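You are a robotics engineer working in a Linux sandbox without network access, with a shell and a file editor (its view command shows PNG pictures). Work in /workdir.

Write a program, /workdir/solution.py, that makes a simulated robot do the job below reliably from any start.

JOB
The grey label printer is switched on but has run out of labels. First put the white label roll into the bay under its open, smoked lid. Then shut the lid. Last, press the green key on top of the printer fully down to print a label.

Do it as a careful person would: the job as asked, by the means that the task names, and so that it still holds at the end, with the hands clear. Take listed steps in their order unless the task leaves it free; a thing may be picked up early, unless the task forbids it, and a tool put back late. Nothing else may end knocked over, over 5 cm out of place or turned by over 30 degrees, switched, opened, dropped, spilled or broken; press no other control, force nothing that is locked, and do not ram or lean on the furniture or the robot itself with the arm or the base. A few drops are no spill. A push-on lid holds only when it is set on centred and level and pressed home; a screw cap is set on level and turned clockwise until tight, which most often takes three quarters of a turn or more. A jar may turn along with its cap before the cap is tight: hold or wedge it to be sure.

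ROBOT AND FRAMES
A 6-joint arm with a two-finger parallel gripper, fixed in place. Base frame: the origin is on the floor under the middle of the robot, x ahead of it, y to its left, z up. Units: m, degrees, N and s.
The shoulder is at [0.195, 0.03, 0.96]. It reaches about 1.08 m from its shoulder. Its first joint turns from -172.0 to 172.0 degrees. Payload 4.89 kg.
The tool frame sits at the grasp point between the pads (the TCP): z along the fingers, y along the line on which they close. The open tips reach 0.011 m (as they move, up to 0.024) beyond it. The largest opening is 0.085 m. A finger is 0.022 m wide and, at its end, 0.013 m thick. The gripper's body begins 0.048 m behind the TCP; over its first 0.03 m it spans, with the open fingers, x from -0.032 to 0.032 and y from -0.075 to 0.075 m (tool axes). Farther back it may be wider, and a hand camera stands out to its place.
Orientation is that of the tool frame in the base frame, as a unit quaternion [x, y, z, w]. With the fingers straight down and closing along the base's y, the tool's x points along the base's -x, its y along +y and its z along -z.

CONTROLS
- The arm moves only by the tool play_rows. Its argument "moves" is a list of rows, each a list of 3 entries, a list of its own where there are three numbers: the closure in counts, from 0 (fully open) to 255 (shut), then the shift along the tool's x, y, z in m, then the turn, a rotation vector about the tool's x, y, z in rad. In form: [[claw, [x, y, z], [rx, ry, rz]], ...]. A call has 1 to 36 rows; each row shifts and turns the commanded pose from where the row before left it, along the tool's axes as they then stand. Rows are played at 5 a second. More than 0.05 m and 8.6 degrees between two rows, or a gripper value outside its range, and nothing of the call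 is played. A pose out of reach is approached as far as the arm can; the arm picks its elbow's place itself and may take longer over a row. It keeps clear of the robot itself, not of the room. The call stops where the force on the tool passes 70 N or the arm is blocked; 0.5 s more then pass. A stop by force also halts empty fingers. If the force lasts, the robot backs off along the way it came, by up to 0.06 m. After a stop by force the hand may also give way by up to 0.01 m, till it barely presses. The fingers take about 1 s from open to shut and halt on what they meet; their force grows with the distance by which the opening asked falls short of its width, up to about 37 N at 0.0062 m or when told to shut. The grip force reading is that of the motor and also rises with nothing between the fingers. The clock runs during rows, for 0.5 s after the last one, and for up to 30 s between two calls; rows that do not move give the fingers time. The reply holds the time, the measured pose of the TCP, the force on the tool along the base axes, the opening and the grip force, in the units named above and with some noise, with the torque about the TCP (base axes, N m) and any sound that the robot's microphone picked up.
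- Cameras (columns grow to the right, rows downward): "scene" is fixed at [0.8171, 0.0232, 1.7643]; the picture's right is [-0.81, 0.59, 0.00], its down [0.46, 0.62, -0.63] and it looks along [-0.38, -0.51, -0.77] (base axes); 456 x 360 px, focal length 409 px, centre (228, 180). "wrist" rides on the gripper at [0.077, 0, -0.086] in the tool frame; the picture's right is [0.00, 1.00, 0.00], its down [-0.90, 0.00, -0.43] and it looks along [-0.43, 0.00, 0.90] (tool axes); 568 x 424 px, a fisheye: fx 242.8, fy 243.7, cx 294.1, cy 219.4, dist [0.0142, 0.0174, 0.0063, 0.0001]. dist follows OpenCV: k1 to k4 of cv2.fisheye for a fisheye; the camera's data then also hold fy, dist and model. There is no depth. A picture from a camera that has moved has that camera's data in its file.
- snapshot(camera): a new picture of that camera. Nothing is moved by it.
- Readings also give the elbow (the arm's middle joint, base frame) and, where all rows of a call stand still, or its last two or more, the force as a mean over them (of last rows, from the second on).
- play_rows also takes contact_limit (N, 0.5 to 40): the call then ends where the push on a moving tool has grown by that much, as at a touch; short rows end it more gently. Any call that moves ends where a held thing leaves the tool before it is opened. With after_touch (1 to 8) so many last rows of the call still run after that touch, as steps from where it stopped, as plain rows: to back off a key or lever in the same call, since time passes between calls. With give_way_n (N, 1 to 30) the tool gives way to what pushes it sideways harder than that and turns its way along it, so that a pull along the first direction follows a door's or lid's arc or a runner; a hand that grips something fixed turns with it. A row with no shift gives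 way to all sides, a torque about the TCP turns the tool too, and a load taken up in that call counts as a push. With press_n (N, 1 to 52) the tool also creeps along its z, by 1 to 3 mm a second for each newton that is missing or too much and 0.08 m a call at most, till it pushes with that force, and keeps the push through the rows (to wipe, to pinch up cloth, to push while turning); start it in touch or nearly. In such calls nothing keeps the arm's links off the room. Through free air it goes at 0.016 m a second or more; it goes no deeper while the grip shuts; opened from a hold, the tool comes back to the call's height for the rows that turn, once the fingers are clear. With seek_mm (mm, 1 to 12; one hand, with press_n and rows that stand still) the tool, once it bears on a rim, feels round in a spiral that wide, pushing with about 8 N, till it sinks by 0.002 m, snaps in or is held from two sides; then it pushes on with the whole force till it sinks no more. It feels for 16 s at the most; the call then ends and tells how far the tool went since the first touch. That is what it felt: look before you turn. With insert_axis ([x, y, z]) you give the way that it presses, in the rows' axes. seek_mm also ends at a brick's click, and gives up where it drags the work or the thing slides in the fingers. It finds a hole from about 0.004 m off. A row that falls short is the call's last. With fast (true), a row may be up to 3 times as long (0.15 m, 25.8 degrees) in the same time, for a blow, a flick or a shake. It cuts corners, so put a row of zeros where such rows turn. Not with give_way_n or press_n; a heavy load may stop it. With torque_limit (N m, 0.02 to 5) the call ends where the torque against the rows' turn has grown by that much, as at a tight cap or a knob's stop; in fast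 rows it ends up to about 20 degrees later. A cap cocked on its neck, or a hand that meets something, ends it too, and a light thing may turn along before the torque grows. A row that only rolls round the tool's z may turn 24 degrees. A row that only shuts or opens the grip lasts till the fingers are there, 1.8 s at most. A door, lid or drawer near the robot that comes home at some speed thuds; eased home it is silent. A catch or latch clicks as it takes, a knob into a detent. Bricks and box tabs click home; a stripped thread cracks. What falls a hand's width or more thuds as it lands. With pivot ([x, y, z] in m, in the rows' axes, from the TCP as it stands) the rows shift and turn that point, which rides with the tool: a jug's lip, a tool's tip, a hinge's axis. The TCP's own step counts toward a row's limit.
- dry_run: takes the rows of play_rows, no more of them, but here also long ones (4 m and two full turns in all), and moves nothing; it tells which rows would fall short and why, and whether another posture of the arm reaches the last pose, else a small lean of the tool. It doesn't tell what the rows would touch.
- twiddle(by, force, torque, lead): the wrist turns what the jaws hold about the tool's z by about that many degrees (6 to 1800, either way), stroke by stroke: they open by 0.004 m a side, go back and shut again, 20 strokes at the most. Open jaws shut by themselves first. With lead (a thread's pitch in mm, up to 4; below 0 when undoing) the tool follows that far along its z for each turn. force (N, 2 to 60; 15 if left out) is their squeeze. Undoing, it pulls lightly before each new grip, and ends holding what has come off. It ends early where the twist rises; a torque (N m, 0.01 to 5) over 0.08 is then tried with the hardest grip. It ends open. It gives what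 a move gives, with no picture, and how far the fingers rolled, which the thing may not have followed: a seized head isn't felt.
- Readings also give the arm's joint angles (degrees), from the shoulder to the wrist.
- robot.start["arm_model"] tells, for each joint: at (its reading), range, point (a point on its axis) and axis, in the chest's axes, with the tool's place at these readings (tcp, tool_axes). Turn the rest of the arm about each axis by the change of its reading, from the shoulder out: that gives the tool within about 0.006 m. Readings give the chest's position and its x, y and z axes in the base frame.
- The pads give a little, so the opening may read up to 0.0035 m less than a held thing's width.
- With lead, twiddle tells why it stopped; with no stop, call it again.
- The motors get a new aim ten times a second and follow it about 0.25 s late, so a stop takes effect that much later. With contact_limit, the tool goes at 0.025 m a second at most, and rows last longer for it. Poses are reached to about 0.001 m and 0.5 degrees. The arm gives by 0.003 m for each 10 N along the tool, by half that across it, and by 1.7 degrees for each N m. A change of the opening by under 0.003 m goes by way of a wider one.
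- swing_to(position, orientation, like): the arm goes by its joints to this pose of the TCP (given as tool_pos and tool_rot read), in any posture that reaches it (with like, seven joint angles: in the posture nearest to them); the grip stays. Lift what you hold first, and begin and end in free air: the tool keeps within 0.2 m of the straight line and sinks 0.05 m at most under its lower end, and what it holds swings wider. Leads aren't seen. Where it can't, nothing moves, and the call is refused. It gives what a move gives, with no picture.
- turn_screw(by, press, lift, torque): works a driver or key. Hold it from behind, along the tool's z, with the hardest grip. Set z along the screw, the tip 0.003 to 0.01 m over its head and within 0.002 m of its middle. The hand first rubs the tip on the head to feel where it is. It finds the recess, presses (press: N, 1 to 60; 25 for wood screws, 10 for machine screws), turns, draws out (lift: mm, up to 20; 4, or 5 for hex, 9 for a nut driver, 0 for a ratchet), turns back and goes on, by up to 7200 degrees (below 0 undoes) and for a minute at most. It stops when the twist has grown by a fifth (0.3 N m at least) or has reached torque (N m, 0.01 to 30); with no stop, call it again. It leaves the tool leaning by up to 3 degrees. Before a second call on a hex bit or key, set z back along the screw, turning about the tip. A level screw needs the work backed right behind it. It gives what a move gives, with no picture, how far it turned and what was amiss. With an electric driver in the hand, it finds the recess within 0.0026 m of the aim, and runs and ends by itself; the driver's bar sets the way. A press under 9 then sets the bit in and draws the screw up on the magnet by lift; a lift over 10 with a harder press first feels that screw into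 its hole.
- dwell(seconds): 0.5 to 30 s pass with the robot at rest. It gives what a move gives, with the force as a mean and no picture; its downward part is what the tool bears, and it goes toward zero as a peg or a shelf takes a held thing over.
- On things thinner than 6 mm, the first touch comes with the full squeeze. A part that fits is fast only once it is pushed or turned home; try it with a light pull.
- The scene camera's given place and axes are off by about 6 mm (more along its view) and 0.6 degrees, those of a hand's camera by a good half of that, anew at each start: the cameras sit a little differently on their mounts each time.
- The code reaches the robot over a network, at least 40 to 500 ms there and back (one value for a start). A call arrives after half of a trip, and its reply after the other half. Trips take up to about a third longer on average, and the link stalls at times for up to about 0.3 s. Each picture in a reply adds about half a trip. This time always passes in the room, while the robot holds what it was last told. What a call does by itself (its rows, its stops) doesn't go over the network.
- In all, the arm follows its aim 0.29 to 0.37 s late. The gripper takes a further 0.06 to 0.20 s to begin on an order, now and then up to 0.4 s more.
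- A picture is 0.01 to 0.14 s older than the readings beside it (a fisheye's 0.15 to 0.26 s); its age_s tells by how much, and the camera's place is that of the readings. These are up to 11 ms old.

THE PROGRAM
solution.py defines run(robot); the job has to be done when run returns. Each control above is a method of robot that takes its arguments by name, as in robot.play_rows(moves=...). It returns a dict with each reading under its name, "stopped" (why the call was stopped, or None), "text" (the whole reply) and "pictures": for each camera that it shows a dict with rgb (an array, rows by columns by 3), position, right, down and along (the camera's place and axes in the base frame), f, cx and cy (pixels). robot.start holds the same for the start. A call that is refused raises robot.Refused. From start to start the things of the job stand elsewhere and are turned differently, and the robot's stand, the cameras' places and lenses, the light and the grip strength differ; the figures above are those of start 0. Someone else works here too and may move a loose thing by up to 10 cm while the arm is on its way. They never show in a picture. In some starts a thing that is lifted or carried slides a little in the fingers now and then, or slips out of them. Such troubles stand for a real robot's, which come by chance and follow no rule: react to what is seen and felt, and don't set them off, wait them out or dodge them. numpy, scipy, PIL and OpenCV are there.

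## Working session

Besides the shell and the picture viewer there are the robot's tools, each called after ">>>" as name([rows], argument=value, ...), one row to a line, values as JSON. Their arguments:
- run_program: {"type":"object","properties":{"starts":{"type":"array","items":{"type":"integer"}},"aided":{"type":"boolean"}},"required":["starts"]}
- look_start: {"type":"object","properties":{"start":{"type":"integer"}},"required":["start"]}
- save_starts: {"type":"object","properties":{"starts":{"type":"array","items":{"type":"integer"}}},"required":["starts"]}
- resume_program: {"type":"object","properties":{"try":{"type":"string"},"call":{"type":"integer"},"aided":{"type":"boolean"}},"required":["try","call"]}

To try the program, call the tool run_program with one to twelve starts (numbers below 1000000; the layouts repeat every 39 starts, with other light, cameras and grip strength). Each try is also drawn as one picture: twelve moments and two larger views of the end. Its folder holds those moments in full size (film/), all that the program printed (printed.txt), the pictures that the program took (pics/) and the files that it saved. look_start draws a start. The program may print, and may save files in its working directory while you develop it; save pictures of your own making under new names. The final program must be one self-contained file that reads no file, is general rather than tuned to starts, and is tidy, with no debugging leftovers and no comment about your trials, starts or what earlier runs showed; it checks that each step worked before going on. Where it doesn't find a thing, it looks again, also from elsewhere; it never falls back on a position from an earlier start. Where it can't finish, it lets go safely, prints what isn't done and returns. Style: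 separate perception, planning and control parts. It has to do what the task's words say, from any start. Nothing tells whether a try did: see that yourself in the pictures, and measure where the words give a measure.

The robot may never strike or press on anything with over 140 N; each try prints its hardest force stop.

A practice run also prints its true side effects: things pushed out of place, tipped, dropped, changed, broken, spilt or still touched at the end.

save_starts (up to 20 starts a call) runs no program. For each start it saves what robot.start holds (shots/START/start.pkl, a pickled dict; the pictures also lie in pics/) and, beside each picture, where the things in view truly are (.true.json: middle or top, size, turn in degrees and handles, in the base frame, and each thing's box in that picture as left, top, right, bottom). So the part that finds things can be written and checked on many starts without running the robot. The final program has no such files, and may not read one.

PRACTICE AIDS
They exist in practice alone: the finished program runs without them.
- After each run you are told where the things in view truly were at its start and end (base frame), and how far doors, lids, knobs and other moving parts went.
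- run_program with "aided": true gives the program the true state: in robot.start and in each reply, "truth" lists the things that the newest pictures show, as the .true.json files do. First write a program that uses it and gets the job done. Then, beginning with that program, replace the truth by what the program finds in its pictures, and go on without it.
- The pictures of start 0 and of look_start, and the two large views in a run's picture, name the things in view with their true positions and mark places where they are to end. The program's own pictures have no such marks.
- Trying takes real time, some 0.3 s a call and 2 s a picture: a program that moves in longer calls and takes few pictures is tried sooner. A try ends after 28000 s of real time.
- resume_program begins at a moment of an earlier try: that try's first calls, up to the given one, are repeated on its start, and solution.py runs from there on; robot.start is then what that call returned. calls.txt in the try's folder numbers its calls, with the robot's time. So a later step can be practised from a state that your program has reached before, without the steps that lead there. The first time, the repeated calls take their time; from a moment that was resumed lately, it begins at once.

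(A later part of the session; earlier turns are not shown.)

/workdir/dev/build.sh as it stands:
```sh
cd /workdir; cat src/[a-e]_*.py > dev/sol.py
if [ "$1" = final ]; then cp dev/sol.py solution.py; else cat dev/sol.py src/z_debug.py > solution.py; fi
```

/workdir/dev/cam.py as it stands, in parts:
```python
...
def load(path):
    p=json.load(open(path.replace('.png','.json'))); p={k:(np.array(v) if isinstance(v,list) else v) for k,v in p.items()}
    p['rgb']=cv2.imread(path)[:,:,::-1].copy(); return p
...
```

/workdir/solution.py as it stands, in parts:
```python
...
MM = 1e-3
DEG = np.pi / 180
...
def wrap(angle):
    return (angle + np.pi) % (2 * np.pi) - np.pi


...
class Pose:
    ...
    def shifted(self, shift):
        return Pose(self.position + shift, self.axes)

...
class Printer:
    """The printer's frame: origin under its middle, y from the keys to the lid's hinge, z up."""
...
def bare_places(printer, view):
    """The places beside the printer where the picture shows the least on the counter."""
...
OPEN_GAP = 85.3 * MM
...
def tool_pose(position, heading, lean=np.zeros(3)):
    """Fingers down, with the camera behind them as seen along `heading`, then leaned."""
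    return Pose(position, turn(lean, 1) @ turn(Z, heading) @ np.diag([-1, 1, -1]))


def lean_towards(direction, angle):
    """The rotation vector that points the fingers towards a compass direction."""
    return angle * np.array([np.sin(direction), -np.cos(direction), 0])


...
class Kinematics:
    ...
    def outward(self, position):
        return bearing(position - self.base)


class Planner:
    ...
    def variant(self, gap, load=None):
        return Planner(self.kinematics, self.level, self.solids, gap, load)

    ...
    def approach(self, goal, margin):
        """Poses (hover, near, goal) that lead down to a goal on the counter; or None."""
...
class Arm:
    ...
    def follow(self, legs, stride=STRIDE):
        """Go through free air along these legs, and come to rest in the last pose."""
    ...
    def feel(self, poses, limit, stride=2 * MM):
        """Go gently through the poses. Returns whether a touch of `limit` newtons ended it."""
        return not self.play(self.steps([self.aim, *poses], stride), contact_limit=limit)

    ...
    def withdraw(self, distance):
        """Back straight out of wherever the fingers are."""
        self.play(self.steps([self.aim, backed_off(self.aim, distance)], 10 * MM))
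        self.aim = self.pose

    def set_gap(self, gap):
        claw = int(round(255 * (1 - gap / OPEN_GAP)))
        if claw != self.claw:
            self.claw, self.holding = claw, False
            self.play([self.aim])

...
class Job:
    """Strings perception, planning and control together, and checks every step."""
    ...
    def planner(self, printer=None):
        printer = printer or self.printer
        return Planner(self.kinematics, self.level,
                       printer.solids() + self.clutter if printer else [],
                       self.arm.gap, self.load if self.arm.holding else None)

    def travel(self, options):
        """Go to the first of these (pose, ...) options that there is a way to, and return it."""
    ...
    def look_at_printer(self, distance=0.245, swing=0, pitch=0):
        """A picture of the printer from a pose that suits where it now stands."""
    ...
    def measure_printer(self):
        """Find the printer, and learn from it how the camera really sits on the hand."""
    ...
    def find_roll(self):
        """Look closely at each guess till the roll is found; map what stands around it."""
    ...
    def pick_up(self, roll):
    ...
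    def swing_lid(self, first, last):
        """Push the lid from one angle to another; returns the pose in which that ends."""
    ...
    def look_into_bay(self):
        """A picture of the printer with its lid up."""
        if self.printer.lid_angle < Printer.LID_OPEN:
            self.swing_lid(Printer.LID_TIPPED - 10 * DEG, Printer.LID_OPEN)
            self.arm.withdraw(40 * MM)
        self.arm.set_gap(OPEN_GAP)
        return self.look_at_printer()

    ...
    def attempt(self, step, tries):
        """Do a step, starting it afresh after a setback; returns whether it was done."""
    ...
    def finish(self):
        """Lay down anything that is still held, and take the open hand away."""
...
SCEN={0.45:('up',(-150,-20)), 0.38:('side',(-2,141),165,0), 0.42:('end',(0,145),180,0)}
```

```bash
cd /workdir; cat src/c_planning.py src/d_control.py
```

```text
# ======================================================================================
# Planning
# ======================================================================================

OPEN_GAP = 85.3 * MM
CRUISE_HEIGHT = 105 * MM       # the hand and its load cross the counter's clutter above this
LOOK_HEIGHT = 200 * MM         # finger tips are above the lid, whatever its angle
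SAFE_HEIGHT = 245 * MM         # the hand is above the tall things at the back as well
GRIP_DEPTH = 21 * MM           # how far the finger tips reach down over the roll
BAY_DEPTH = 15 * MM            # how far the finger tips fit into the bay beside the roll


def tool_pose(position, heading, lean=np.zeros(3)):
    """Fingers down, with the camera behind them as seen along `heading`, then leaned."""
    return Pose(position, turn(lean, 1) @ turn(Z, heading) @ np.diag([-1, 1, -1]))


def lean_towards(direction, angle):
    """The rotation vector that points the fingers towards a compass direction."""
    return angle * np.array([np.sin(direction), -np.cos(direction), 0])


def attitude(tool):
    """The heading and the lean of a tool pose."""
    lean = unit(np.cross(-Z, tool.axes[:, 2])) * np.arccos(np.clip(-tool.axes[2, 2], -1, 1))
    return bearing(-turn(lean, -1) @ tool.axes[:, 0]), lean


def backed_off(tool, distance):
    return tool.shifted(-distance * tool.axes[:, 2])


def held_by_ends(load):
    """Whether a roll, given in the tool's frame, has its flat ends against the pads."""
    return abs(load.axes[1, 0]) > np.cos(45 * DEG)


def gripped(tool, roll):
    """The roll in the tool's frame, once the pads have centred it and turned it square."""
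    load = tool.inverse() @ roll
    axis = load.axes[:, 0]
    squared = unit(axis * (Y if held_by_ends(load) else X + Z))
    return Pose(load.position * (X + Z), turn(np.cross(axis, squared), 1) @ load.axes)


def holds(roll):
    """Ways to hold the roll: (drawback, tool pose, opening on the way in, width that is held).

    Only a lying roll that is held by its ends can go into the bay; any other hold serves to
    lay it down where it can be taken that way."""
    axis = bearing(roll.axes[:, 0])
    by_ends = 0, ROLL_WIDTH, GRIP_DEPTH - ROLL_RADIUS
    by_sides = 9, 2 * ROLL_RADIUS, 7 * MM
    if stands_upright(roll):
        kinds = [(*by_sides, facing) for facing in np.arange(0, 360, 20) * DEG]
        pitches, slides = (-58, -45, -20, 0, 20, 35, 45), (0,)
    else:
        kinds = [(*kind, axis + angle * DEG) for kind, angle
                 in [(by_ends, 90), (by_ends, -90), (by_sides, 0), (by_sides, 180)]]
        pitches, slides = range(-56, 57, 8), (0, 9, -9)
    for (drawback, width, overlap, facing), pitch, tilt, slide, spare in itertools.product(
            kinds, pitches, (0, 15, -15), slides, (20, 10)):
        tool = tool_pose(roll.position, facing, lean_towards(facing, pitch * DEG))
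        tool.axes = turn(lean_towards(facing + 90 * DEG, tilt * DEG), 1) @ tool.axes
        tool = tool.nudged([slide * MM, 0, overlap - finger_reach(width), 0, 0, 0])
        drawback += abs(tilt) / 4 + abs(slide) / 4 + (20 - spare) / 5
        if stands_upright(roll) and abs(pitch) < 25:       # too steep to turn it over
            drawback += 15
        yield drawback, tool, width + spare * MM, width


class Grasp(NamedTuple):
    hover: Pose        # over the clutter
    near: Pose         # from here the way leads along the fingers
    pose: Pose
    gap: float
    width: float


class Kinematics:
    """The arm's joints, from the model that the robot gives at the start."""

    ELBOW = 2

    def __init__(self, start):
        model = start['arm_model']
        self.real = np.linalg.norm(model['axis'], axis=1) > 0
        self.points, self.axes = (np.array(model[key])[self.real] for key in ('point', 'axis'))
        self.home = np.array(model['at'])[self.real] * DEG
        self.limits = np.array(model['range'])[self.real] * DEG + np.array([4, -4]) * DEG
        self.limits[self.ELBOW, 0] += 12 * DEG       # a straight arm moves poorly
        self.chest = Pose(start['chest position'], np.transpose(start['chest axes']))
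        self.tool = Pose(model['tcp'], np.transpose(model['tool_axes']))
        self.base = self.chest.place(self.points[0])

    def forward(self, joints):
        """The tool's pose, and a point on each joint's axis with that axis."""
        frame, points, axes = self.chest, [], []
        for point, axis, change in zip(self.points, unit(self.axes), joints - self.home):
            points.append(frame.place(point))
            axes.append(frame.axes @ axis)
            rotation = turn(axis, change)
            frame = frame @ Pose(point - rotation @ point, rotation)
        return frame @ self.tool, np.array(points), np.array(axes)

    def solve(self, tool, joints=None):
        """Joint angles for a pose, in the posture of the start; None where it is out of reach."""
        joints = self.home if joints is None else joints
        for _ in range(40):
            now, points, axes = self.forward(joints)
            step = now.step_to(tool)
            error = np.r_[now.axes @ step[:3], now.axes @ step[3:]]
            if np.abs(error).max() < 5e-4:
                joints = np.r_[joints[:-1], wrap(joints[-1])]
                inside = np.all((joints > self.limits[:, 0]) & (joints < self.limits[:, 1]))
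                return joints if inside else None
            slopes = np.vstack([np.cross(axes, now.position - points).T, axes.T])
            change = np.linalg.solve(slopes.T @ slopes + 1e-4 * np.eye(6), slopes.T @ error)
            joints = joints + np.clip(change, -0.3, 0.3)
            if joints[self.ELBOW] < 0:
                break
        return None

    def links(self, joints):
        """Points along the forearm and the wrist."""
        points = self.forward(joints)[1][self.ELBOW:]
        return np.vstack([np.linspace(a, b, 12) for a, b in zip(points, points[1:])])

    def outward(self, position):
        return bearing(position - self.base)


class Planner:
    """Finds ways for the hand, at one opening and with one load, around the printer."""

    MARGIN, TIGHT_MARGIN = 12 * MM, 2.5 * MM
    LINK_RADIUS = 50 * MM

    def __init__(self, kinematics, level, solids, gap, load=None):
        self.kinematics, self.level, self.solids = kinematics, level, solids
        self.skin = hand_solid(Pose(np.zeros(3)), gap).skin()
        if load is not None:
            self.skin = np.vstack([self.skin, roll_solid(load).skin()])

    def variant(self, gap, load=None):
        return Planner(self.kinematics, self.level, self.solids, gap, load)

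    def underside(self, tool):
        """The height of the lowest point of the hand or its load over the counter."""
        return tool.place(self.skin)[:, 2].min() - self.level

    def room(self, points):
        return min([points[:, 2].min() - self.level,
                    *(solid.distance(points).min() for solid in self.solids)])

    def clearance(self, tool, joints):
        return min(self.room(tool.place(self.skin)),
                   self.room(self.kinematics.links(joints)) - self.LINK_RADIUS)

    def reaches(self, poses):
        return all(self.kinematics.solve(pose) is not None for pose in poses)

    def allows(self, poses, margin=MARGIN):
        """Whether the arm can pass through these closely spaced poses."""
        joints = None
        for pose in poses:
            before, joints = joints, self.kinematics.solve(pose, joints)
            if joints is None or self.clearance(pose, joints) < margin:
                return False
            if before is not None and np.abs(joints - before).max() > np.pi:
                return False
        return True

    def line(self, start, goal):
        """Poses along a straight line; the hand turns the way that its last joint allows."""
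        (heading, lean), (goal_heading, goal_lean) = attitude(start), attitude(goal)
        swing = wrap(goal_heading - heading)
        first, last = self.kinematics.solve(start), self.kinematics.solve(goal)
        if first is not None and last is not None:
            by_joints = (last[0] - first[0]) - (last[-1] - first[-1])
            swing = by_joints + wrap(swing - by_joints)
        turning = abs(swing) + np.linalg.norm(goal_lean - lean)
        count = int(max(start.distance(goal) / (20 * MM), turning / (7 * DEG))) + 1
        return [tool_pose(start.position + share * (goal.position - start.position),
                          heading + share * swing, lean + share * (goal_lean - lean))
                for share in np.arange(1, count + 1) / count]

    def raised(self, tool, height, spare_lean):
        """The pose lifted till its underside is at a height, leaned as far as reach needs."""
        heading, lean = attitude(tool)
        outward = self.kinematics.outward(tool.position)
        for angle in np.arange(0, 41, 5) * DEG:
            pose = tool_pose(tool.position, heading, lean + lean_towards(outward, angle))
            pose = pose.shifted(max(height - self.underside(pose), 0) * Z)
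            if self.reaches([pose]):
                angle += spare_lean * (angle > 0)
                return tool_pose(pose.position, heading, lean + lean_towards(outward, angle))
        return None

    def routes(self, start, goal):
        """Clear ways to the goal, as lists of legs: up, across and down, the lowest first;
        then the same with a step to the side at one end."""
        def ends_at(pose):
            aside = turn(Z, self.kinematics.outward(pose.position)) @ Y * 0.15
            return [[pose], [pose.shifted(aside), pose], [pose.shifted(-aside), pose]]

        ends = [(pose, self.kinematics.solve(pose)) for pose in (start, goal)]
        if ends[1][1] is None:
            return
        margin = min([self.MARGIN, *(0.8 * self.clearance(*end) - 0.5 * MM
                                     for end in ends if end[1] is not None)])
        lowest = np.clip(max(map(self.underside, (start, goal))), CRUISE_HEIGHT, SAFE_HEIGHT)
        starts, goals = ends_at(start), ends_at(goal)
        for first, last in [(0, 0), (0, 1), (0, 2), (1, 0), (2, 0)]:
            for rise, spare_lean in itertools.product((0, 30, 60, 95, 130), (0, 10)):
                tops = [self.raised(end[0], lowest + rise * MM, spare_lean * DEG)
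                        for end in (starts[first], goals[last])]
                if None not in tops:
                    stops = [*starts[first][::-1], *tops, *goals[last]]
                    legs = [self.line(a, b) for a, b in zip(stops, stops[1:])
                            if a.distance(b) > 0.2 * MM or a.angle(b) > 0.2 * DEG]
                    if self.allows(sum(legs, []), margin):
                        yield legs
                        break

    def viewpoints(self, camera, target, distance, heading, pitch=0, height=LOOK_HEIGHT,
                   screens=()):
        """Poses from which the hand's camera has the target above its fingers, the best first.

        The `screens` must leave most of a roll at the target in sight."""
        sight = camera.axes @ turn(X, 18 * DEG) @ Z
        outward = self.kinematics.outward(target)
        swings = (0, 25, -25, 60, -60) + (100, -100, 140, -140, 180) * bool(screens)
        wanted = roll_solid(Pose(target)).skin()
        for share, lean, swing in itertools.product((0.15, 0.4), (0, 12, 24, 36, 48), swings):
            facing = heading + swing * DEG
            pose = tool_pose(target, facing, lean_towards(facing, pitch)
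                             + lean_towards(outward, lean * DEG))
            pose = pose.shifted(-pose.axes @ (camera.position + distance * sight))
            rise = max(height - self.underside(pose), 0)
            pose = pose.shifted(pose.axes @ sight * rise / (pose.axes @ sight)[2])
            eye = pose.place(camera.position)
            hidden = sum(solid.hides(eye, wanted).mean() for solid in screens)
            if hidden < share and self.allows([pose]):
                yield pose

    def awkwardness(self, tool, heading):
        """Grows with lean (more so towards the robot, or with the camera low) and with turn."""
        facing, lean = attitude(tool)
        outward = turn(Z, self.kinematics.outward(tool.position)) @ X
        lean = np.linalg.norm(lean) - 0.4 * tool.axes[:, 2] @ outward - min(tool.axes[2, 0], 0)
        return lean / (10 * DEG) + abs(wrap(facing - heading)) / np.pi

    def approach(self, goal, margin):
        """Poses (hover, near, goal) that lead down to a goal on the counter; or None."""
        near = backed_off(goal, 35 * MM)
        if not self.allows([goal, *self.line(goal, near)], margin):
            return None
        hover = self.raised(near, CRUISE_HEIGHT, 0)
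        clear = hover is not None and self.allows(self.line(near, hover), margin)
        return (hover, near, goal) if clear else None

    def grasps(self, roll, heading, places):
        """Grasps of the roll that lead on to the bay or to one of these places, the best first."""
        variant, options = functools.lru_cache(None)(self.variant), []
        for drawback, tool, gap, width in holds(roll):
            points = tool.place(variant(gap).skin)
            room = self.room(points) if roll_distance(roll, points).min() > 3 * MM else 0
            if room > self.TIGHT_MARGIN:
                drawback += self.awkwardness(tool, heading) + 0.7 * max(9 - room / MM, 0)
                options.append((drawback, tool, gap, width, min(0.8 * room, 6 * MM)))
        for _, tool, gap, width, margin in sorted(options, key=lambda option: option[0]):
            way = variant(gap).approach(tool, margin)
            load = gripped(tool, roll)
            if way and (held_by_ends(load) or any(self.lay_downs(load, heading, places))):
                yield Grasp(*way, gap, width)

    def lay_downs(self, load, heading, places):
        """Ways (hover, near, goal) to put a held roll on one of these places, the best first.

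        It is laid on its side unless the hand would have to lie nearly flat for that."""
        axis = load.axes[:, 0]
        pitch = 0 if held_by_ends(load) else wrap(2 * np.arctan2(-axis[2], axis[0])) / 2
        height = ROLL_RADIUS
        if abs(pitch) > 65 * DEG:
            pitch, height = pitch - np.sign(pitch) * 90 * DEG, ROLL_WIDTH / 2
        tools = [tool_pose(place + height * Z, facing, lean_towards(facing, pitch))
                 for place in places for facing in heading + np.arange(0, 360, 30) * DEG]
        tools = [tool.shifted(-tool.axes @ load.position) for tool in tools]
        opened = self.variant(2 * ROLL_RADIUS + 14 * MM)
        for tool in sorted(tools, key=lambda tool: self.awkwardness(tool, heading)):
            way = opened.approach(tool, 5 * MM)
            if way:
                yield self.raised(way[0], CRUISE_HEIGHT, 0) or way[0], *way[1:]


def bay_poses(printer, load):
    """The pose over the bay and the one to let go in, for a roll that is held at `load`."""
    tool = tool_pose(printer.frame.place(Printer.BAY), printer.heading)
    hanging = tool.axes @ load.position
    along = printer.frame.axes[:, 1]
    height = max(Printer.TOP - Printer.BAY[2] - BAY_DEPTH + finger_reach(ROLL_WIDTH),
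                 ROLL_RADIUS - hanging[2] + 2 * MM)
    release = tool.shifted(height * Z - along * np.clip(hanging @ along + 3 * MM, -0.01, 0.01))
    return release.shifted(80 * MM * Z), release


def lid_sweep(printer, first, last, pitch):
    """Poses in which an edge of the shut fingers' tips takes the lid from one angle to another."""
    side = np.sign(first - last)       # the lid's outer face is pushed to shut it
    tool = tool_pose(np.zeros(3), printer.heading, lean_towards(printer.heading, pitch))
    tool = tool.shifted(-tool.axes @ [side * 11 * MM, 0, finger_reach(0)])
    spot = np.array([0, -72, 4] if side > 0 else [0, -82, -4]) * MM
    touches = [printer.lid_frame(angle).place(spot) for angle in np.linspace(first, last, 20)]
    run_up = [touches[0] + side * back * printer.frame.axes[:, 1]
              for back in np.arange(26, 0, -6) * MM]
    return [tool.shifted(point) for point in run_up + touches]


def key_pose(printer):
    """The pose in which the shut fingers' tips just touch the key."""
    return backed_off(tool_pose(printer.frame.place(Printer.KEY), printer.heading), finger_reach(0))


# ======================================================================================
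# Control
# ======================================================================================

class Setback(Exception):
    """A step did not go as planned."""


class NoWay(Setback):
    """The hand cannot get where it is wanted."""


class Slip(Setback):
    """What was held has left the fingers."""


class Arm:
    """Moves the hand by rows and keeps track of where it has been told to be."""

    STRIDE, TWIST = 40 * MM, 8 * DEG
    MOST_ROWS = 36

    def __init__(self, robot):
        self.robot = robot
        self.reading = robot.start
        self.aim = self.pose
        self.claw = 0
        self.holding = False
        self.sounds = ''

    @property
    def pose(self):
        return Pose(self.reading['tool_pos'],
                    Rotation.from_quat(self.reading['tool_rot']).as_matrix())

    @property
    def gap(self):
        return self.reading['finger_gap']

    @property
    def push(self):
        """The force with which the hand bears on what is under it."""
        return self.reading.get('mean force', self.reading['contact_force'])[2]

    def rows(self, poses):
        steps = [before.step_to(pose) for before, pose in zip([self.aim, *poses], poses)]
        return [[self.claw, step[:3].tolist(), step[3:].tolist()] for step in steps]

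    def can_follow(self, legs):
        """Ask the robot whether it would get along these legs, clear of its own body."""
        poses = sum(legs, [])
        poses = poses[::-1][::len(poses) // self.MOST_ROWS + 1][::-1]
        return not poses or 'fall short' not in self.robot.dry_run(moves=self.rows(poses))['text']

    def play(self, poses, **options):
        """One row for each pose. Returns whether the rows were played to their end."""
        for first in range(0, len(poses), self.MOST_ROWS):
            batch = poses[first:first + self.MOST_ROWS]
            self.reading = self.robot.play_rows(moves=self.rows(batch), **options)
            self.sounds += str(self.reading.get('heard', ''))
            short = any(key.startswith('out of reach') for key in self.reading)
            ended = short or self.reading['stopped'] is not None
            self.aim = self.pose if ended else batch[-1]
            if self.holding and (self.gap < 30 * MM or 'left the tool' in self.reading['text']):
                self.holding = False
                raise Slip('the roll slipped out of the fingers')
            if ended:
                return False
        return True

    def steps(self, poses, stride):
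        """The way along the poses in even rows that shorten towards its end."""
        lengths = [max(a.distance(b), a.angle(b) * stride / self.TWIST, 1e-6)
                   for a, b in zip(poses, poses[1:])]
        marks = np.r_[0, np.cumsum(lengths)]
        left, size = [0], 1.5 * MM
        while left[-1] + size < marks[-1]:
            left.append(left[-1] + size)
            size = min(2.5 * size, stride)
        rows = []
        for mark in marks[-1] - np.array(left[::-1]):
            i = min(np.searchsorted(marks, mark, side='right') - 1, len(lengths) - 1)
            share = (mark - marks[i]) / lengths[i]
            rows.append(poses[i].nudged(poses[i].step_to(poses[i + 1]) * share))
        return rows

    def follow(self, legs, stride=STRIDE):
        """Go through free air along these legs, and come to rest in the last pose."""
        rows = [self.aim]
        for leg in legs:
            rows += self.steps([rows[-1], *leg], stride)
        goal = rows[-1]
        for _ in range(3):
            if not self.play(rows[1:] + [goal] * 2):
                raise Setback('the arm was held up on its way')
            if self.pose.distance(goal) < 1.5 * MM and self.pose.angle(goal) < DEG:
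                return
            self.aim = self.pose
            rows = [self.aim, *self.steps([self.aim, goal], 4 * MM)]
        self.aim = self.pose

    def feel(self, poses, limit, stride=2 * MM):
        """Go gently through the poses. Returns whether a touch of `limit` newtons ended it."""
        return not self.play(self.steps([self.aim, *poses], stride), contact_limit=limit)

    def press(self, force):
        """Bear on what the fingers touch with this force."""
        self.play([self.aim] * 6, press_n=force)
        self.aim = self.pose

    def withdraw(self, distance):
        """Back straight out of wherever the fingers are."""
        self.play(self.steps([self.aim, backed_off(self.aim, distance)], 10 * MM))
        self.aim = self.pose

    def set_gap(self, gap):
        claw = int(round(255 * (1 - gap / OPEN_GAP)))
        if claw != self.claw:
            self.claw, self.holding = claw, False
            self.play([self.aim])

    def grip(self, width):
        """Shut the fingers; returns whether they met something of this width."""
        self.set_gap(0)
        self.holding = abs(self.gap - width) < 4 * MM
        return self.holding

    def wait(self, seconds):
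        self.reading = self.robot.dwell(seconds=seconds)

    def view(self, camera, mount=np.zeros(6), picture=None):
        picture = picture or self.robot.snapshot(camera=camera)['pictures'][camera]
        on_hand = camera == 'wrist'
        return View(picture, hand_solid(self.pose, self.gap, not on_hand), mount * on_hand)
```

```bash
cd /workdir; cat src/e_job.py src/z_debug.py; cat dev/tr.sh
```

```text
# ======================================================================================
# The job
# ======================================================================================

class Job:
    """Strings perception, planning and control together, and checks every step."""

    def __init__(self, robot):
        self.robot = robot
        self.arm = Arm(robot)
        self.kinematics = Kinematics(robot.start)
        self.first_views = [self.arm.view(camera, picture=robot.start['pictures'][camera])
                            for camera in ('scene', 'wrist')]
        self.camera = self.arm.pose.inverse() @ self.first_views[1].camera
        self.mount = np.zeros(6)
        self.printer = None
        self.clutter = []          # what else stands around the roll
        self.roll = None           # where the roll was last known to be
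        self.load = None           # the roll in the tool's frame, while it is held
        self.places = []           # where it may be laid down
        self.spoilt = []           # grasps that have come to nothing

    # ---- getting about ----

    @property
    def level(self):
        return self.printer.level if self.printer else COUNTER_HEIGHT

    def planner(self, printer=None):
        printer = printer or self.printer
        return Planner(self.kinematics, self.level,
                       printer.solids() + self.clutter if printer else [],
                       self.arm.gap, self.load if self.arm.holding else None)

    def travel(self, options):
        """Go to the first of these (pose, ...) options that there is a way to, and return it."""
        planner = self.planner()
        for option in itertools.islice(options, 8):
            for legs in planner.routes(self.arm.aim, option[0]):
                if self.arm.can_follow(legs):
                    self.arm.follow(legs, 25 * MM if self.arm.holding else Arm.STRIDE)
                    return option
        raise NoWay('there is no clear way for the hand')

    def look(self):
        return self.arm.view('wrist', self.mount)

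    def look_at(self, *target, **options):
        self.travel(zip(self.planner().viewpoints(self.camera, *target, **options)))
        return self.look()

    def look_around(self):
        """Pictures from three more places around the present one."""
        here = self.arm.aim
        outward = turn(Z, self.kinematics.outward(here.position))
        for shift in [(-20, 90, 0), (-120, 0, 0), (-20, -90, 0)]:
            with contextlib.suppress(NoWay):
                self.travel([[here.shifted(outward @ shift * MM)]])
                yield self.look()

    def survey(self, middle):
        """Pictures of the counter around a place: from the fixed camera, then from the hand."""
        yield self.arm.view('scene')
        outward = self.kinematics.outward(middle)
        for radius, direction in [(0, 0), (0.25, 90), (0.25, 150), (0.25, -90), (0.45, 100)]:
            target = middle + turn(Z, outward + direction * DEG) @ X * radius
            with contextlib.suppress(NoWay):
                yield self.look_at(target, 0.4, self.kinematics.outward(target), height=SAFE_HEIGHT)
        yield self.arm.view('scene')

    # ---- the printer ----

    def find_printer(self):
        scene = self.first_views[0].camera
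        along = scene.axes[:, 2]
        middle = scene.position + along * (self.level - scene.position[2]) / along[2]
        lid_angle = self.printer.lid_angle if self.printer else Printer.LID_OPEN
        for view in itertools.chain([] if self.printer else self.first_views, self.survey(middle)):
            printer = search_printer(view, self.level, middle, 0.65, lid_angle)
            if printer:
                self.printer = printer
                return
        raise Setback('the printer was not found')

    def update_printer(self, view):
        """Take the printer's place from a picture; returns how far it is from where it was."""
        held = [roll_solid(self.arm.pose @ self.load)] if self.arm.holding else []
        printer = track_printer(self.printer, view, held)
        if printer is None:
            self.find_printer()
            raise Setback('the printer was not where it was expected')
        before, self.printer = self.printer.frame, printer
        return before.distance(printer.frame) + 0.1 * before.angle(printer.frame)

    def look_at_printer(self, distance=0.245, swing=0, pitch=0):
        """A picture of the printer from a pose that suits where it now stands."""
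        for _ in range(3):
            view = self.look_at(self.printer.frame.place([0, 0, 55 * MM]), distance,
                                self.printer.heading + swing, pitch=pitch)
            if self.update_printer(view) < 30 * MM:
                return view
        raise Setback('the printer keeps moving')

    def measure_printer(self):
        """Find the printer, and learn from it how the camera really sits on the hand."""
        if self.printer is None:
            self.find_printer()
        views = [self.look_at_printer(distance, swing * DEG, pitch * DEG) for distance, swing, pitch
                 in [(0.34, 0, 0), (0.28, 90, -15), (0.26, 0, 20), (0.28, -90, -15), (0.245, 0, 0)]]
        fit = calibrate(self.printer, views)
        if fit.support < 0.9:
            raise Setback('the pictures of the printer disagree')
        self.printer, self.mount = Printer(fit.frame), fit.mount
        self.first_views = [self.first_views[0], *(view.remounted(fit.mount) for view in views[:2])]

    # ---- the roll ----

    def guesses(self):
        """Where the roll may be: where it last was, then whatever looks like it in a picture."""
        middle, solids = self.printer.frame.position, self.printer.solids()
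        earlier, self.first_views = self.first_views, self.first_views[:1]
        if self.roll is not None:
            yield self.roll
        for views in itertools.chain([earlier] * (len(earlier) > 1), zip(self.survey(middle))):
            found = [item for view in views
                     for item in search_roll(view, self.level, middle, 0.65, solids, 4)]
            found.sort(key=lambda item: -item[0])
            yield from (guess for likeness, guess in found[:3] if likeness > LIKELY)

    def find_roll(self):
        """Look closely at each guess till the roll is found; map what stands around it."""
        self.clutter, refuted = [], []
        for guess in self.guesses():
            if any(guess.distance(other) < 30 * MM for other in refuted):
                continue
            refuted.append(guess)
            with contextlib.suppress(NoWay):
                views = [self.look_at(guess.position, 0.28, self.printer.heading,
                                      height=SAFE_HEIGHT, screens=self.printer.solids())]
                roll = track_roll(guess, views[0], self.printer)
                if roll is not None:
                    views += self.look_around()
                    roll = confirm_roll(roll, views, self.printer)
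                if roll is not None:
                    known = [*self.printer.solids(), roll_solid(roll)]
                    self.clutter = [Relief(views, self.level, roll.position, known)]
                    return roll
        raise Setback('the roll was not found')

    def grasps(self, roll, printer):
        grasps = self.planner(printer).grasps(roll, attitude(self.arm.aim)[0], self.places)
        return (grasp for grasp in grasps if not any(map(grasp.pose.resembles, self.spoilt)))

    def hover_over(self, roll):
        """Go to where a grasp begins. If there is none, the lid is tipped forward to make room;
        as a last resort the fingers feel their way through the clutter."""
        with contextlib.suppress(NoWay):
            return self.travel(self.grasps(roll, self.printer))
        tipped = Printer(self.printer.frame, Printer.LID_TIPPED)
        if self.printer.lid_angle == Printer.LID_OPEN and any(self.grasps(roll, tipped)):
            self.swing_lid(Printer.LID_OPEN + 5 * DEG, Printer.LID_TIPPED)
            self.arm.withdraw(50 * MM)
            self.arm.set_gap(OPEN_GAP)
        else:
            self.clutter = []
        return self.travel(self.grasps(roll, self.printer))

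    def reach_for(self, roll):
        """Bring the open fingers round the roll, following it if it moves."""
        seen_from = None
        for _ in range(8):
            self.roll = roll
            grasp = self.hover_over(roll)
            self.arm.set_gap(grasp.gap)
            if seen_from and grasp.hover.resembles(seen_from):
                if self.arm.feel([grasp.near, grasp.pose], 3, 4 * MM):
                    self.spoilt.append(grasp.pose)
                else:
                    self.arm.follow([])
                    seen = track_roll(roll, self.look(), self.printer, trusted=False)
                    if seen is None or roll_shift(roll, seen) < 8 * MM:
                        return grasp, roll
                self.arm.follow([[grasp.near, grasp.hover]], 15 * MM)
            seen_from, roll = self.arm.pose, track_roll(roll, self.look(), self.printer)
            if roll is None:
                self.spoilt.append(grasp.pose)
                raise Setback('the roll was not where it was expected')
        raise Setback('the fingers did not get round the roll')

    def pick_up(self, roll):
        grasp, roll = self.reach_for(roll)
        self.load = gripped(self.arm.pose, roll)
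        if not self.arm.grip(grasp.width):
            self.arm.set_gap(grasp.gap)
        self.arm.follow([[grasp.near, grasp.hover]], 15 * MM)
        if not self.arm.holding:
            raise Setback('the fingers did not shut on the roll')

    def lay_down(self):
        """Put the roll on the bare counter and leave it there."""
        heading = attitude(self.arm.aim)[0]
        hover, near, goal = self.travel(self.planner().lay_downs(self.load, heading, self.places))
        self.arm.follow([[near]], 15 * MM)
        self.arm.feel([goal, goal.shifted(-8 * MM * Z)], 2)
        self.roll, self.clutter = settled(self.arm.pose @ self.load, self.level), []
        self.arm.set_gap(self.arm.gap + 14 * MM)
        self.arm.follow([[near, hover]], 15 * MM)

    def put_roll_into_bay(self):
        for _ in range(4):
            self.travel([bay_poses(self.printer, self.load)])
            view = self.look()
            self.load = self.arm.pose.inverse() @ held_roll(self.arm.pose @ self.load, view)
            if self.update_printer(view) < 4 * MM:
                break
        else:
            raise Setback('the printer keeps moving')
        over, release = bay_poses(self.printer, self.load)
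        self.arm.follow([[over]])
        self.arm.feel([release], 3, 3 * MM)
        if self.arm.pose.distance(release) > 18 * MM:
            raise Setback('the roll did not go into the bay')
        self.arm.set_gap(self.arm.gap + 3 * MM)
        self.arm.follow([[over]], 10 * MM)

    def load_roll(self):
        for _ in range(4):
            if not self.arm.holding:
                view = self.look_into_bay()
                if roll_in_bay(self.printer, view):
                    return
                self.places = bare_places(self.printer, view)
                self.pick_up(self.find_roll())
            if held_by_ends(self.load) and self.printer.lid_angle == Printer.LID_OPEN:
                break
            self.lay_down()
        else:
            raise Setback('the roll could not be taken by its ends')
        self.put_roll_into_bay()
        if not roll_in_bay(self.printer, self.look_into_bay()):
            raise Setback('the roll is not to be seen in the bay')

    # ---- the lid and the key ----

    def swing_lid(self, first, last):
        """Push the lid from one angle to another; returns the pose in which that ends."""
        self.arm.set_gap(0)
        planner = self.planner()
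        sweeps = (lid_sweep(self.printer, first, last, pitch * DEG) for pitch in range(0, 33, 8))
        _, sweep = self.travel((sweep[0], sweep) for sweep in sweeps if planner.reaches(sweep))
        if self.arm.feel(sweep, 4, 5 * MM):
            raise Setback('the lid did not swing freely')
        self.printer.lid_angle = last
        return sweep[-1]

    def look_into_bay(self):
        """A picture of the printer with its lid up."""
        if self.printer.lid_angle < Printer.LID_OPEN:
            self.swing_lid(Printer.LID_TIPPED - 10 * DEG, Printer.LID_OPEN)
            self.arm.withdraw(40 * MM)
        self.arm.set_gap(OPEN_GAP)
        return self.look_at_printer()

    def shut_lid(self):
        self.look_at_printer()
        self.arm.sounds = ''
        ajar = 8 * DEG
        home = self.swing_lid(Printer.LID_OPEN + 5 * DEG, ajar).shifted(-72 * MM * np.sin(ajar) * Z)
        self.arm.feel([home.shifted(-6 * MM * Z)], 6)
        if 'click' not in self.arm.sounds:
            self.arm.press(12)
        down = self.arm.pose.position[2] - home.position[2] < 3 * MM
        latched = 'click' in self.arm.sounds
        self.arm.withdraw(30 * MM)
        self.arm.set_gap(OPEN_GAP)
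        view = self.look_at_printer()
        shut = down and (latched or bay_is_covered(self.printer, view))
        self.printer.lid_angle = 0 if shut else Printer.LID_OPEN
        if not shut:
            raise Setback('the lid did not come home')

    def press_key(self):
        self.arm.set_gap(0)
        for _ in range(4):
            self.travel([[backed_off(key_pose(self.printer), 70 * MM)]])
            if self.update_printer(self.look()) < 4 * MM:
                break
        else:
            raise Setback('the printer keeps moving')
        touch = key_pose(self.printer)
        self.arm.follow([[backed_off(touch, 12 * MM)]], 15 * MM)
        self.arm.sounds = ''
        self.arm.feel([backed_off(touch, -8 * MM)], 3)
        self.arm.press(10)
        force, sunk = self.arm.push, touch.position[2] - self.arm.pose.position[2]
        clicked = 'click' in self.arm.sounds
        self.arm.withdraw(60 * MM)
        if force < 6 or not (clicked or abs(sunk - Printer.KEY_TRAVEL) < 1.5 * MM):
            raise Setback('the key did not go fully down')

    # ---- the whole ----

    def attempt(self, step, tries):
        """Do a step, starting it afresh after a setback; returns whether it was done."""
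        for _ in range(tries):
            try:
                step()
                return True
            except (Setback, self.robot.Refused) as setback:
                print(f'Setback: {setback}.')
                if isinstance(setback, Slip):
                    self.roll = settled(self.arm.pose @ self.load, self.level)
                self.get_clear()
        return False

    def get_clear(self):
        """Back out of any contact, and let things come to rest."""
        with contextlib.suppress(Setback, self.robot.Refused):
            self.arm.withdraw(np.clip(0.17 - self.planner().underside(self.arm.aim), 0.01, 0.08))
        self.arm.wait(2)

    def finish(self):
        """Lay down anything that is still held, and take the open hand away."""
        with contextlib.suppress(Setback, self.robot.Refused):
            if self.arm.holding:
                self.lay_down()
            if self.printer:
                self.travel(zip(self.planner().viewpoints(
                    self.camera, self.printer.frame.position, 0.3, self.printer.heading)))
            self.arm.set_gap(OPEN_GAP)


def run(robot):
    job = Job(robot)
    steps = [('find the printer', job.measure_printer, 3),
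             ('put the roll into the bay', job.load_roll, 10),
             ('shut the lid', job.shut_lid, 4),
             ('press the print key', job.press_key, 3)]
    while steps and job.attempt(*steps[0][1:]):
        steps.pop(0)
    job.finish()
    print('Not done: ' + '; '.join(step[0] for step in steps) + '.' if steps else 'Done.')


# ---- DEBUG ----
def _debug():
    import time, pickle
    np.set_printoptions(precision=1, suppress=True, linewidth=200)
    LOG = open('trace.txt', 'w')
    J = {}
    def note(*a):
        print(*a, file=LOG); LOG.flush()
    def where(p):
        j = J.get('job')
        h, l = attitude(p)
        if j is None or j.printer is None: return f'w{p.position*1e3} h{h/DEG:.0f} l{np.linalg.norm(l)/DEG:.0f}'
        return f'{j.printer.frame.local(p.position)*1e3} h{wrap(h-j.printer.heading)/DEG:.0f} l{np.linalg.norm(l)/DEG:.0f}'
    play = Arm.play
    def play2(self, poses, **o):
        try: return play(self, poses, **o)
        finally:
            r = self.reading
            note(f"  play n{len(poses)} {o or ''} t{r['t']:.0f} at {where(self.pose)} err {(self.pose.position-poses[-1].position)*1e3} F{np.array(r['contact_force'])} gap{r['finger_gap']*1e3:.1f}", (r['stopped'] or '')[:60], r.get('heard', ''), [k for k in r if k.startswith('out of')] or '')
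    Arm.play = play2
    init = Job.__init__
    def init2(self, robot):
        J['job'] = self; init(self, robot)
    Job.__init__ = init2
    def show(x):
        if isinstance(x, Fit): return f'fit {x.support:.2f} n{x.count} {x.frame.position*1e3} mount {x.mount[:3]*1e3} {x.mount[3:]/DEG}'
        if isinstance(x, Printer): return f'printer {x.frame.position*1e3} {x.heading/DEG:.1f}'
        if isinstance(x, Pose): return f'pose {x.position*1e3} yaw {bearing(x.axes[:,0])/DEG:.1f}' + (' UP' if stands_upright(x) else '')
        if isinstance(x, (list, tuple)): return '[' + ', '.join(show(y) for y in x) + ']'
        if isinstance(x, float): return f'{x:.2f}'
        return str(x)
    def wrapf(name):
        f = globals()[name]
        def g(*a, **k):
            t = time.process_time(); r = f(*a, **k); note(f'{name} -> {show(r)} ({time.process_time()-t:.1f}s)'); return r
        globals()[name] = g
    for n in 'search_printer fit_printer calibrate bay_is_covered search_roll track_roll confirm_roll roll_in_bay held_roll'.split(): wrapf(n)
    rl = roll_likeness
    def rl2(fit, view, so):
        r = rl(fit, view, so)
        if r > 0.45: note(f'    likeness {r:.2f} n{fit.count} {show(fit.frame)}')
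        return r
    globals()['roll_likeness'] = rl2
    for n in 'measure_printer load_roll find_roll reach_for lay_down swing_lid put_roll_into_bay shut_lid press_key get_clear finish'.split():
        def mk(n, f):
            def g(self, *a, **k):
                note('==', n)
                try: return f(self, *a, **k)
                except Setback as e: note('!!', n, e); raise
            return g
        setattr(Job, n, mk(n, getattr(Job, n)))
    ri = Relief.__init__
    def ri2(self, *a):
        t = time.process_time(); ri(self, *a); J['n'] = J.get('n', 0) + 1; note(f'relief ({time.process_time()-t:.1f}s)')
        if 'DUMP' in globals(): pickle.dump(([(v.picture, v.camera.position, v.camera.axes, v.hand.frame.position, v.hand.frame.axes) for v in a[0]], a[1], a[2], [(k.frame.position, k.frame.axes) for k in a[3]]), open(f"relief{J['n']}.pkl", 'wb'))
    Relief.__init__ = ri2
    cf = Arm.can_follow
    def cf2(self, legs):
        r = cf(self, legs); note(('route ' if r else 'REFUSED ') + ' | '.join(where(l[-1]) for l in legs)); return r
    Arm.can_follow = cf2
    ho = Job.hover_over
    def ho2(self, roll):
        t = time.process_time(); g = ho(self, roll); note(f'grasp {where(g.pose)} xz{g.pose.axes[2,0]:.1f} gap{g.gap*1e3:.0f} w{g.width*1e3:.0f} roll {self.printer.frame.local(roll.position)*1e3} ({time.process_time()-t:.1f}s)'); return g
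    Job.hover_over = ho2
_debug()
grep -v "^fit_printer -> fit [01].[09]\|likeness" $1/trace.txt | sed 's/ mount \[0. 0. 0.\] \[0. 0. 0.\]//; s/  */ /g' | cut -c1-${2:-190}
```

```bash
cd /workdir; sh dev/build.sh; cat dev/scen.py >> solution.py; echo "SCEN={0.45:('up',(-150,-20)), 0.38:('side',(0,150),180,0), 0.42:('end',(0,145),180,0)}" >> solution.py; python3 -c "import ast;ast.parse(open('solution.py').read())"
```

```text
(no output)
```

>>> run_program(starts=[11])

```text
start 11: the program crashed; ended at 184 s after 82 calls; force stops 0; side effects: none; picture: runs/018_start11/film.png
truly, at the start (base frame, m): label roll middle [0.549, -0.289, 0.945], turned -56.0 degrees; label printer lid middle [0.559, -0.559, 1.048], turned to 95.0 degrees (shut 0.0, open 105.0); print key middle [0.447, -0.486, 1.0], slid to -0.0 (shut 0.0, open 0.002)
truly, at the end (base frame, m): label roll middle [0.367, -0.585, 0.946], turned -110.0 degrees; label printer lid middle [0.535, -0.534, 1.038], turned to 50.3 degrees (shut 0.0, open 105.0); print key middle [0.447, -0.486, 1.0], slid to -0.0 (shut 0.0, open 0.002); label printer middle [0.484, -0.484, 0.959], turned -135.0 degrees; label printer switch middle [0.481, -0.452, 1.004], slid to 0.012 (shut 0.0, open 0.012); square sticky note pack middle [0.461, -0.768, 0.925], turned -156.0 degrees; square sticky note pack middle [0.556, -0.685, 0.925], turned -102.0 degrees; small sticky note pack middle [0.309, -0.811, 0.925], turned -130.0 degrees; square sticky note pack middle [0.387, -0.868, 0.925], turned -118.0 degrees; square sticky note pack middle [0.601, -0.82, 0.925], turned -131.0 degrees; small sticky note pack middle [0.284, -0.931, 0.925], turned -149.0 degrees; large sticky note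 pack middle [0.533, -0.918, 0.925], turned -111.0 degrees
truly, parts that move: label printer lid turns from 0 (shut) to 105 (open) degrees: 95 at the start, 50.3 to 95 on the way, 50.3 at the end; print key slides from 0 (shut) to 2 (open) mm: -0 at the start, -0 to -0 on the way, -0 at the end; label printer switch slides from 0 (shut) to 12 (open) mm: 12 at the start, 12 to 12 on the way, 12 at the end; barcode reader switch slides from 0 (shut) to 12 (open) mm: 0 at the start, 0 to 0 on the way, 0 at the end; kitchen scale tare button slides from 0 (shut) to 2 (open) mm: -0 at the start, -0 to -0 on the way, -0 at the end
scenario ('end', (0, 145), 180, 0)
Traceback (most recent call last):
  File "solution.py", line 1566, in run
    job.pick_up(job.find_roll()); globals()['holds'] = real
    ~~~~~~~~~~~^^^^^^^^^^^^^^^^^
  File "solution.py", line 1327, in pick_up
    self.arm.follow([[grasp.near, grasp.hover]], 15 * MM)
    ~~~~~~~~~~~~~~~^^^^^^^^^^^^^^^^^^^^^^^^^^^^^^^^^^^^^^
  File "solution.py", line 1090, in follow
    if not self.play(rows[1:] + [goal] * 2):
           ~~~~~~~~~^^^^^^^^^^^^^^^^^^^^^^^
  File "solution.py", line 1492, in play2
    try: return play(self, poses, **o)
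                ~~~~^^^^^^^^^^^^^^^^^^
  File "solution.py", line 1062, in play
    raise Slip('the roll slipped out of the fingers')
<run_path>.Slip: the roll slipped out of the fingers
```

```bash
cd /workdir; sh dev/tr.sh runs/018_start11 200 | tail -42; tail -5 runs/018_start11/calls.txt | cut -c1-400
```

```text
== lay_down
route [-261.2 -93.9 157.7] h26 l0 | [154.9 -9.7 157.7] h26 l0
 play n26 t107 at [156.1 -10.3 157.6] h26 l0 err [-1.4 -0.4 -0.1] F[-0.4 0.8 -0.8] gap42.9 
 play n9 t110 at [155.8 -10.1 87.9] h26 l0 err [-1. -0.3 0.2] F[ 0.4 -0.7 -0.7] gap42.9 
 play n22 {'contact_limit': 2} t114 at [155.6 -10.6 60.1] h26 l0 err [-1.2 0.1 15.4] F[0.1 0.3 0.2] gap42.9 stopped in row 16: the force on the tool changed by as much 
 play n1 t115 at [155.6 -10.6 60.1] h26 l0 err [0. 0. 0.] F[-0.4 0.2 0.1] gap56.5 
 play n11 t118 at [154.6 -9.6 157.5] h26 l0 err [ 0.2 0.2 -0.2] F[-0.1 0.1 -0.7] gap56.5 
== swing_lid
 play n1 t120 at [154.6 -9.6 157.5] h26 l0 err [ 0.2 0.2 -0.2] F[ 0.3 0.2 -0.1] gap0.0 
route [154.9 -9.7 236.2] h26 l0 | [ 0. 153.4 237.1] h0 l5 | [ 0. 153.4 176.2] h0 l0
 play n22 t126 at [ -1.1 153.4 176.7] h0 l0 err [0.8 0.8 0.5] F[-0.5 -0.3 -0.2] gap0.0 
 play n19 {'contact_limit': 4} t130 at [ -0. 68. 164.5] h0 l0 err [ 0.2 -0.1 0.8] F[ 0.1 -0.1 -0.5] gap0.0 
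 play n7 t132 at [ -0.1 67.5 213.7] h0 l0 err [-0.1 0.3 -0. ] F[ 0.4 -0.1 -0.5] gap0.0 
 play n1 t134 at [ -0.2 67.6 213.7] h0 l0 err [0.1 0. 0. ] F[-0.9 -0.7 -0.2] gap85.3 
route [ 0.4 45.5 213.7] h0 l0 | [ 0.4 45.5 212.3] h0 l0
 play n7 t136 at [ 0.3 45.9 213.1] h-0 l0 err [ 0.4 -0.2 0.8] F[0.1 0.2 0.1] gap85.3 
== find_roll
route [ 0.4 45.6 256. ] h0 l0 | [156.2 25.1 256. ] h-0 l0
 play n14 t140 at [156.1 24.1 256. ] h-0 l0 err [-0.5 0.8 0. ] F[ 0.8 -0.8 0.4] gap85.3 
track_roll -> pose [ 365.8 -586. 946.2] yaw 70.7 (0.1s)
route [ 64.3 31.5 256. ] h-0 l0
 play n8 t143 at [ 63.8 30.9 256.7] h-0 l0 err [-0.1 0.7 0.7] F[ 0.1 -0.2 -0.3] gap85.3 
route [122.1 -90. 256. ] h-0 l0
 play n9 t146 at [121. -89.9 256.5] h-0 l0 err [0.8 0.8 0.5] F[ 0. 0. -0.2] gap85.3 
route [236.8 -19.7 256. ] h-0 l0
 play n9 t148 at [236.2 -21. 255.8] h-0 l0 err [-0.5 1.3 -0.2] F[ 0.5 -0.4 0.1] gap85.3 
confirm_roll -> pose [ 365.8 -586.2 946.1] yaw 70.8 (0.8s)
relief (9.8s)
== reach_for
route [155.8 -10.9 256. ] h26 l0 | [155.8 -10.9 123.7] h26 l0
 play n16 t168 at [155.2 -11.2 123.9] h25 l0 err [0.2 0.7 0.3] F[-0.3 0.2 0.1] gap85.3 
grasp [155.8 -10.9 53. ] h26 l0 xz0.0 gap63 w43 roll [155.8 -10.9 26. ] (4.5s)
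 play n1 t169 at [155.2 -11.2 123.9] h25 l0 err [0.2 0.7 0.3] F[-0.5 -0.4 -0.3] gap63.4 
track_roll -> pose [ 365.5 -586.5 946.3] yaw 70.5 (0.2s)
route [156.2 -10.9 123.7] h26 l0
 play n3 t174 at [155.2 -11.2 123.9] h25 l0 err [0.5 1. 0.3] F[-0.7 -0.6 -0.1] gap63.4 
grasp [156.2 -10.9 53.2] h26 l0 xz0.0 gap63 w43 roll [156.2 -10.9 26.2] (4.0s)
 play n19 {'contact_limit': 3} t179 at [155.5 -11.3 52.9] h25 l0 err [ 0.2 0.8 -0.3] F[ 0.7 -0.6 0.3] gap63.4 
 play n2 t180 at [155.5 -11.3 53. ] h25 l0 err [ 0.2 0.8 -0.2] F[-0.3 0.3 0.4] gap63.4 
track_roll -> pose [ 365.5 -586.4 946.4] yaw 70.5 (0.1s)
 play n1 t182 at [155.5 -11.3 53. ] h25 l0 err [ 0.2 0.8 -0.2] F[-0.4 0.5 -1.2] gap43.0 
 play n9 t184 at [155.4 -12. 121.7] h25 l0 err [-0.2 1.4 -1.9] F[ 0.2 -1.4 0.2] gap0.0 stopped in row 8: the held thing left the tool; the commande 
78 178.8 s play_rows
79 179.8 s play_rows
80 179.9 s snapshot
81 182.2 s play_rows
82 184.3 s play_rows
```

```bash
cd /workdir; cat > dev/scen.py <<'EOF'

def run(robot):
    job = Job(robot); job.measure_printer(); P = job.printer; arm = job.arm
    job.places = bare_places(P, job.look_into_bay())
    kind = SCEN.get(round(robot.start['tool_pos'][0], 2))
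    print('scenario', kind)
    real = holds
    def only(f):
        globals()['holds'] = lambda r: (h for h in real(r) if f(h))
    def setup():
        if kind[0] != 'up' and kind[1][1] > 100 and abs(kind[1][0]) < 60 and job.printer.lid_angle == Printer.LID_OPEN:
            job.swing_lid(100 * DEG, 50 * DEG); arm.withdraw(.05); arm.set_gap(OPEN_GAP); job.look_at_printer()
        arm.set_gap(OPEN_GAP)
        roll = job.find_roll()
        try:
            if kind[0] == 'up':
                only(lambda h: h[3] > .05 and abs(h[1].axes[2, 1]) < .01 and -.66 < h[1].axes[2, 0] < -.5)
            if kind[0] == 'side': only(lambda h: h[3] > .05 and abs(h[1].axes[2, 0]) < .01)
            job.pick_up(roll)
        finally:
            globals()['holds'] = real
        if kind[0] == 'up':
            axis = job.load.axes[:, 0]; pitch = wrap(2 * np.arctan2(-axis[2], axis[0])) / 2 - 90 * DEG
            place = P.frame.place(np.array([*kind[1], 21.5]) * MM); f = job.kinematics.outward(place) + np.pi
            tool = tool_pose(place, f, lean_towards(f, pitch))
        else:
            place = P.frame.place(np.array([*kind[1], 26]) * MM); f = P.heading + kind[2] * DEG
            tool = tool_pose(place, f, lean_towards(f, kind[3] * DEG))
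        tool = tool.shifted(-tool.axes @ job.load.position)
        job.clutter = []
        hover, near, goal = job.travel([job.planner().variant(.058).approach(tool, .0002)])
        arm.follow([[near]], .015); arm.feel([goal, goal.shifted(-.008 * Z)], 2); arm.set_gap(arm.gap + .012); arm.follow([[near, hover]], .015)
    if not job.attempt(setup, 4): return
    job.look_into_bay(); job.roll = None; print('set up at', arm.reading['t'])
    steps = [('put the roll into the bay', job.load_roll, 6), ('shut the lid', job.shut_lid, 4), ('press the print key', job.press_key, 3)]
    while steps and job.attempt(*steps[0][1:]): steps.pop(0)
    job.finish(); print(steps)
EOF
sh dev/build.sh; cat dev/scen.py >> solution.py; echo "SCEN={0.45:('up',(-150,-20)), 0.38:('side',(0,150),180,0), 0.42:('end',(0,145),180,0)}" >> solution.py; python3 -c "import ast;ast.parse(open('solution.py').read())"
```

```text
(no output)
```

>>> run_program(starts=[11])

```text
start 11: the program ran to its end; ended at 1179 s after 447 calls; force stops 0; side effects: none; picture: runs/019_start11/film.png
truly, at the start (base frame, m): label roll middle [0.549, -0.289, 0.945], turned -56.0 degrees; label printer lid middle [0.559, -0.559, 1.048], turned to 95.0 degrees (shut 0.0, open 105.0); print key middle [0.447, -0.486, 1.0], slid to -0.0 (shut 0.0, open 0.002)
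truly, at the end (base frame, m): label roll middle [0.574, -0.593, 0.941], turned -114.0 degrees; roll bay top [0.52, -0.52, 0.932], turned -135.0 degrees; label printer lid middle [0.558, -0.558, 1.048], turned to 93.6 degrees (shut 0.0, open 105.0); print key middle [0.447, -0.486, 1.0], slid to -0.0 (shut 0.0, open 0.002); label printer switch middle [0.481, -0.452, 1.004], slid to 0.012 (shut 0.0, open 0.012); label printer middle [0.484, -0.484, 0.959], turned -135.0 degrees; square sticky note pack middle [0.556, -0.685, 0.925], turned -102.0 degrees; square sticky note pack middle [0.461, -0.768, 0.925], turned -156.0 degrees; gel pen middle [0.733, -0.715, 0.991], turned -41.0 degrees; gel pen middle [0.713, -0.735, 0.991], turned 6.0 degrees; gel pen middle [0.772, -0.676, 0.991], turned -135.0 degrees; gel pen middle [0.673, -0.775, 0.991], turned 100.0 degrees; barcode reader switch middle [0.775, -0.36, 0.962], slid to 0.0 (shut 0.0, open 0.012); barcode reader middle [0.796, -0.449, 0.961], turned -135.0 degrees; square sticky note pack middle [0.601, -0.82, 0.925], turned -131.0 degrees; small sticky note pack middle [0.309, -0.811, 0.925], turned -130.0 degrees
truly, parts that move: label printer lid turns from 0 (shut) to 105 (open) degrees: 95 at the start, 49.9 to 95 on the way, 93.6 at the end; print key slides from 0 (shut) to 2 (open) mm: -0 at the start, -0 to -0 on the way, -0 at the end; label printer switch slides from 0 (shut) to 12 (open) mm: 12 at the start, 12 to 12 on the way, 12 at the end; barcode reader switch slides from 0 (shut) to 12 (open) mm: 0 at the start, 0 to 0 on the way, 0 at the end; kitchen scale tare button slides from 0 (shut) to 2 (open) mm: -0 at the start, -0 to -0 on the way, -0 at the end; stapler arm turns from 0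 (shut) to 9 (open) degrees: -0 at the start, -0 to -0 on the way, -0 at the end; spray bottle trigger turns from 0 (shut) to 20 (open) degrees: -0 at the start, -0 to -0 on the way, -0 at the end
scenario ('end', (0, 145), 180, 0)
Setback: the roll slipped out of the fingers.
set up at 221.7
Setback: the roll slipped out of the fingers.
Setback: the roll was not found.
Setback: the roll was not found.
Setback: the roll was not found.
Setback: the roll was not found.
Setback: the roll was not found.
[('put the roll into the bay', <bound method _debug.<locals>.mk.<locals>.g of <<run_path>.Job object at 0x7f48277b5e80>>, 6), ('shut the lid', <bound method _debug.<locals>.mk.<locals>.g of <<run_path>.Job object at 0x7f48277b5e80>>, 4), ('press the print key', <bound method _debug.<locals>.mk.<locals>.g of <<run_path>.Job object at 0x7f48277b5e80>>, 3)]
```

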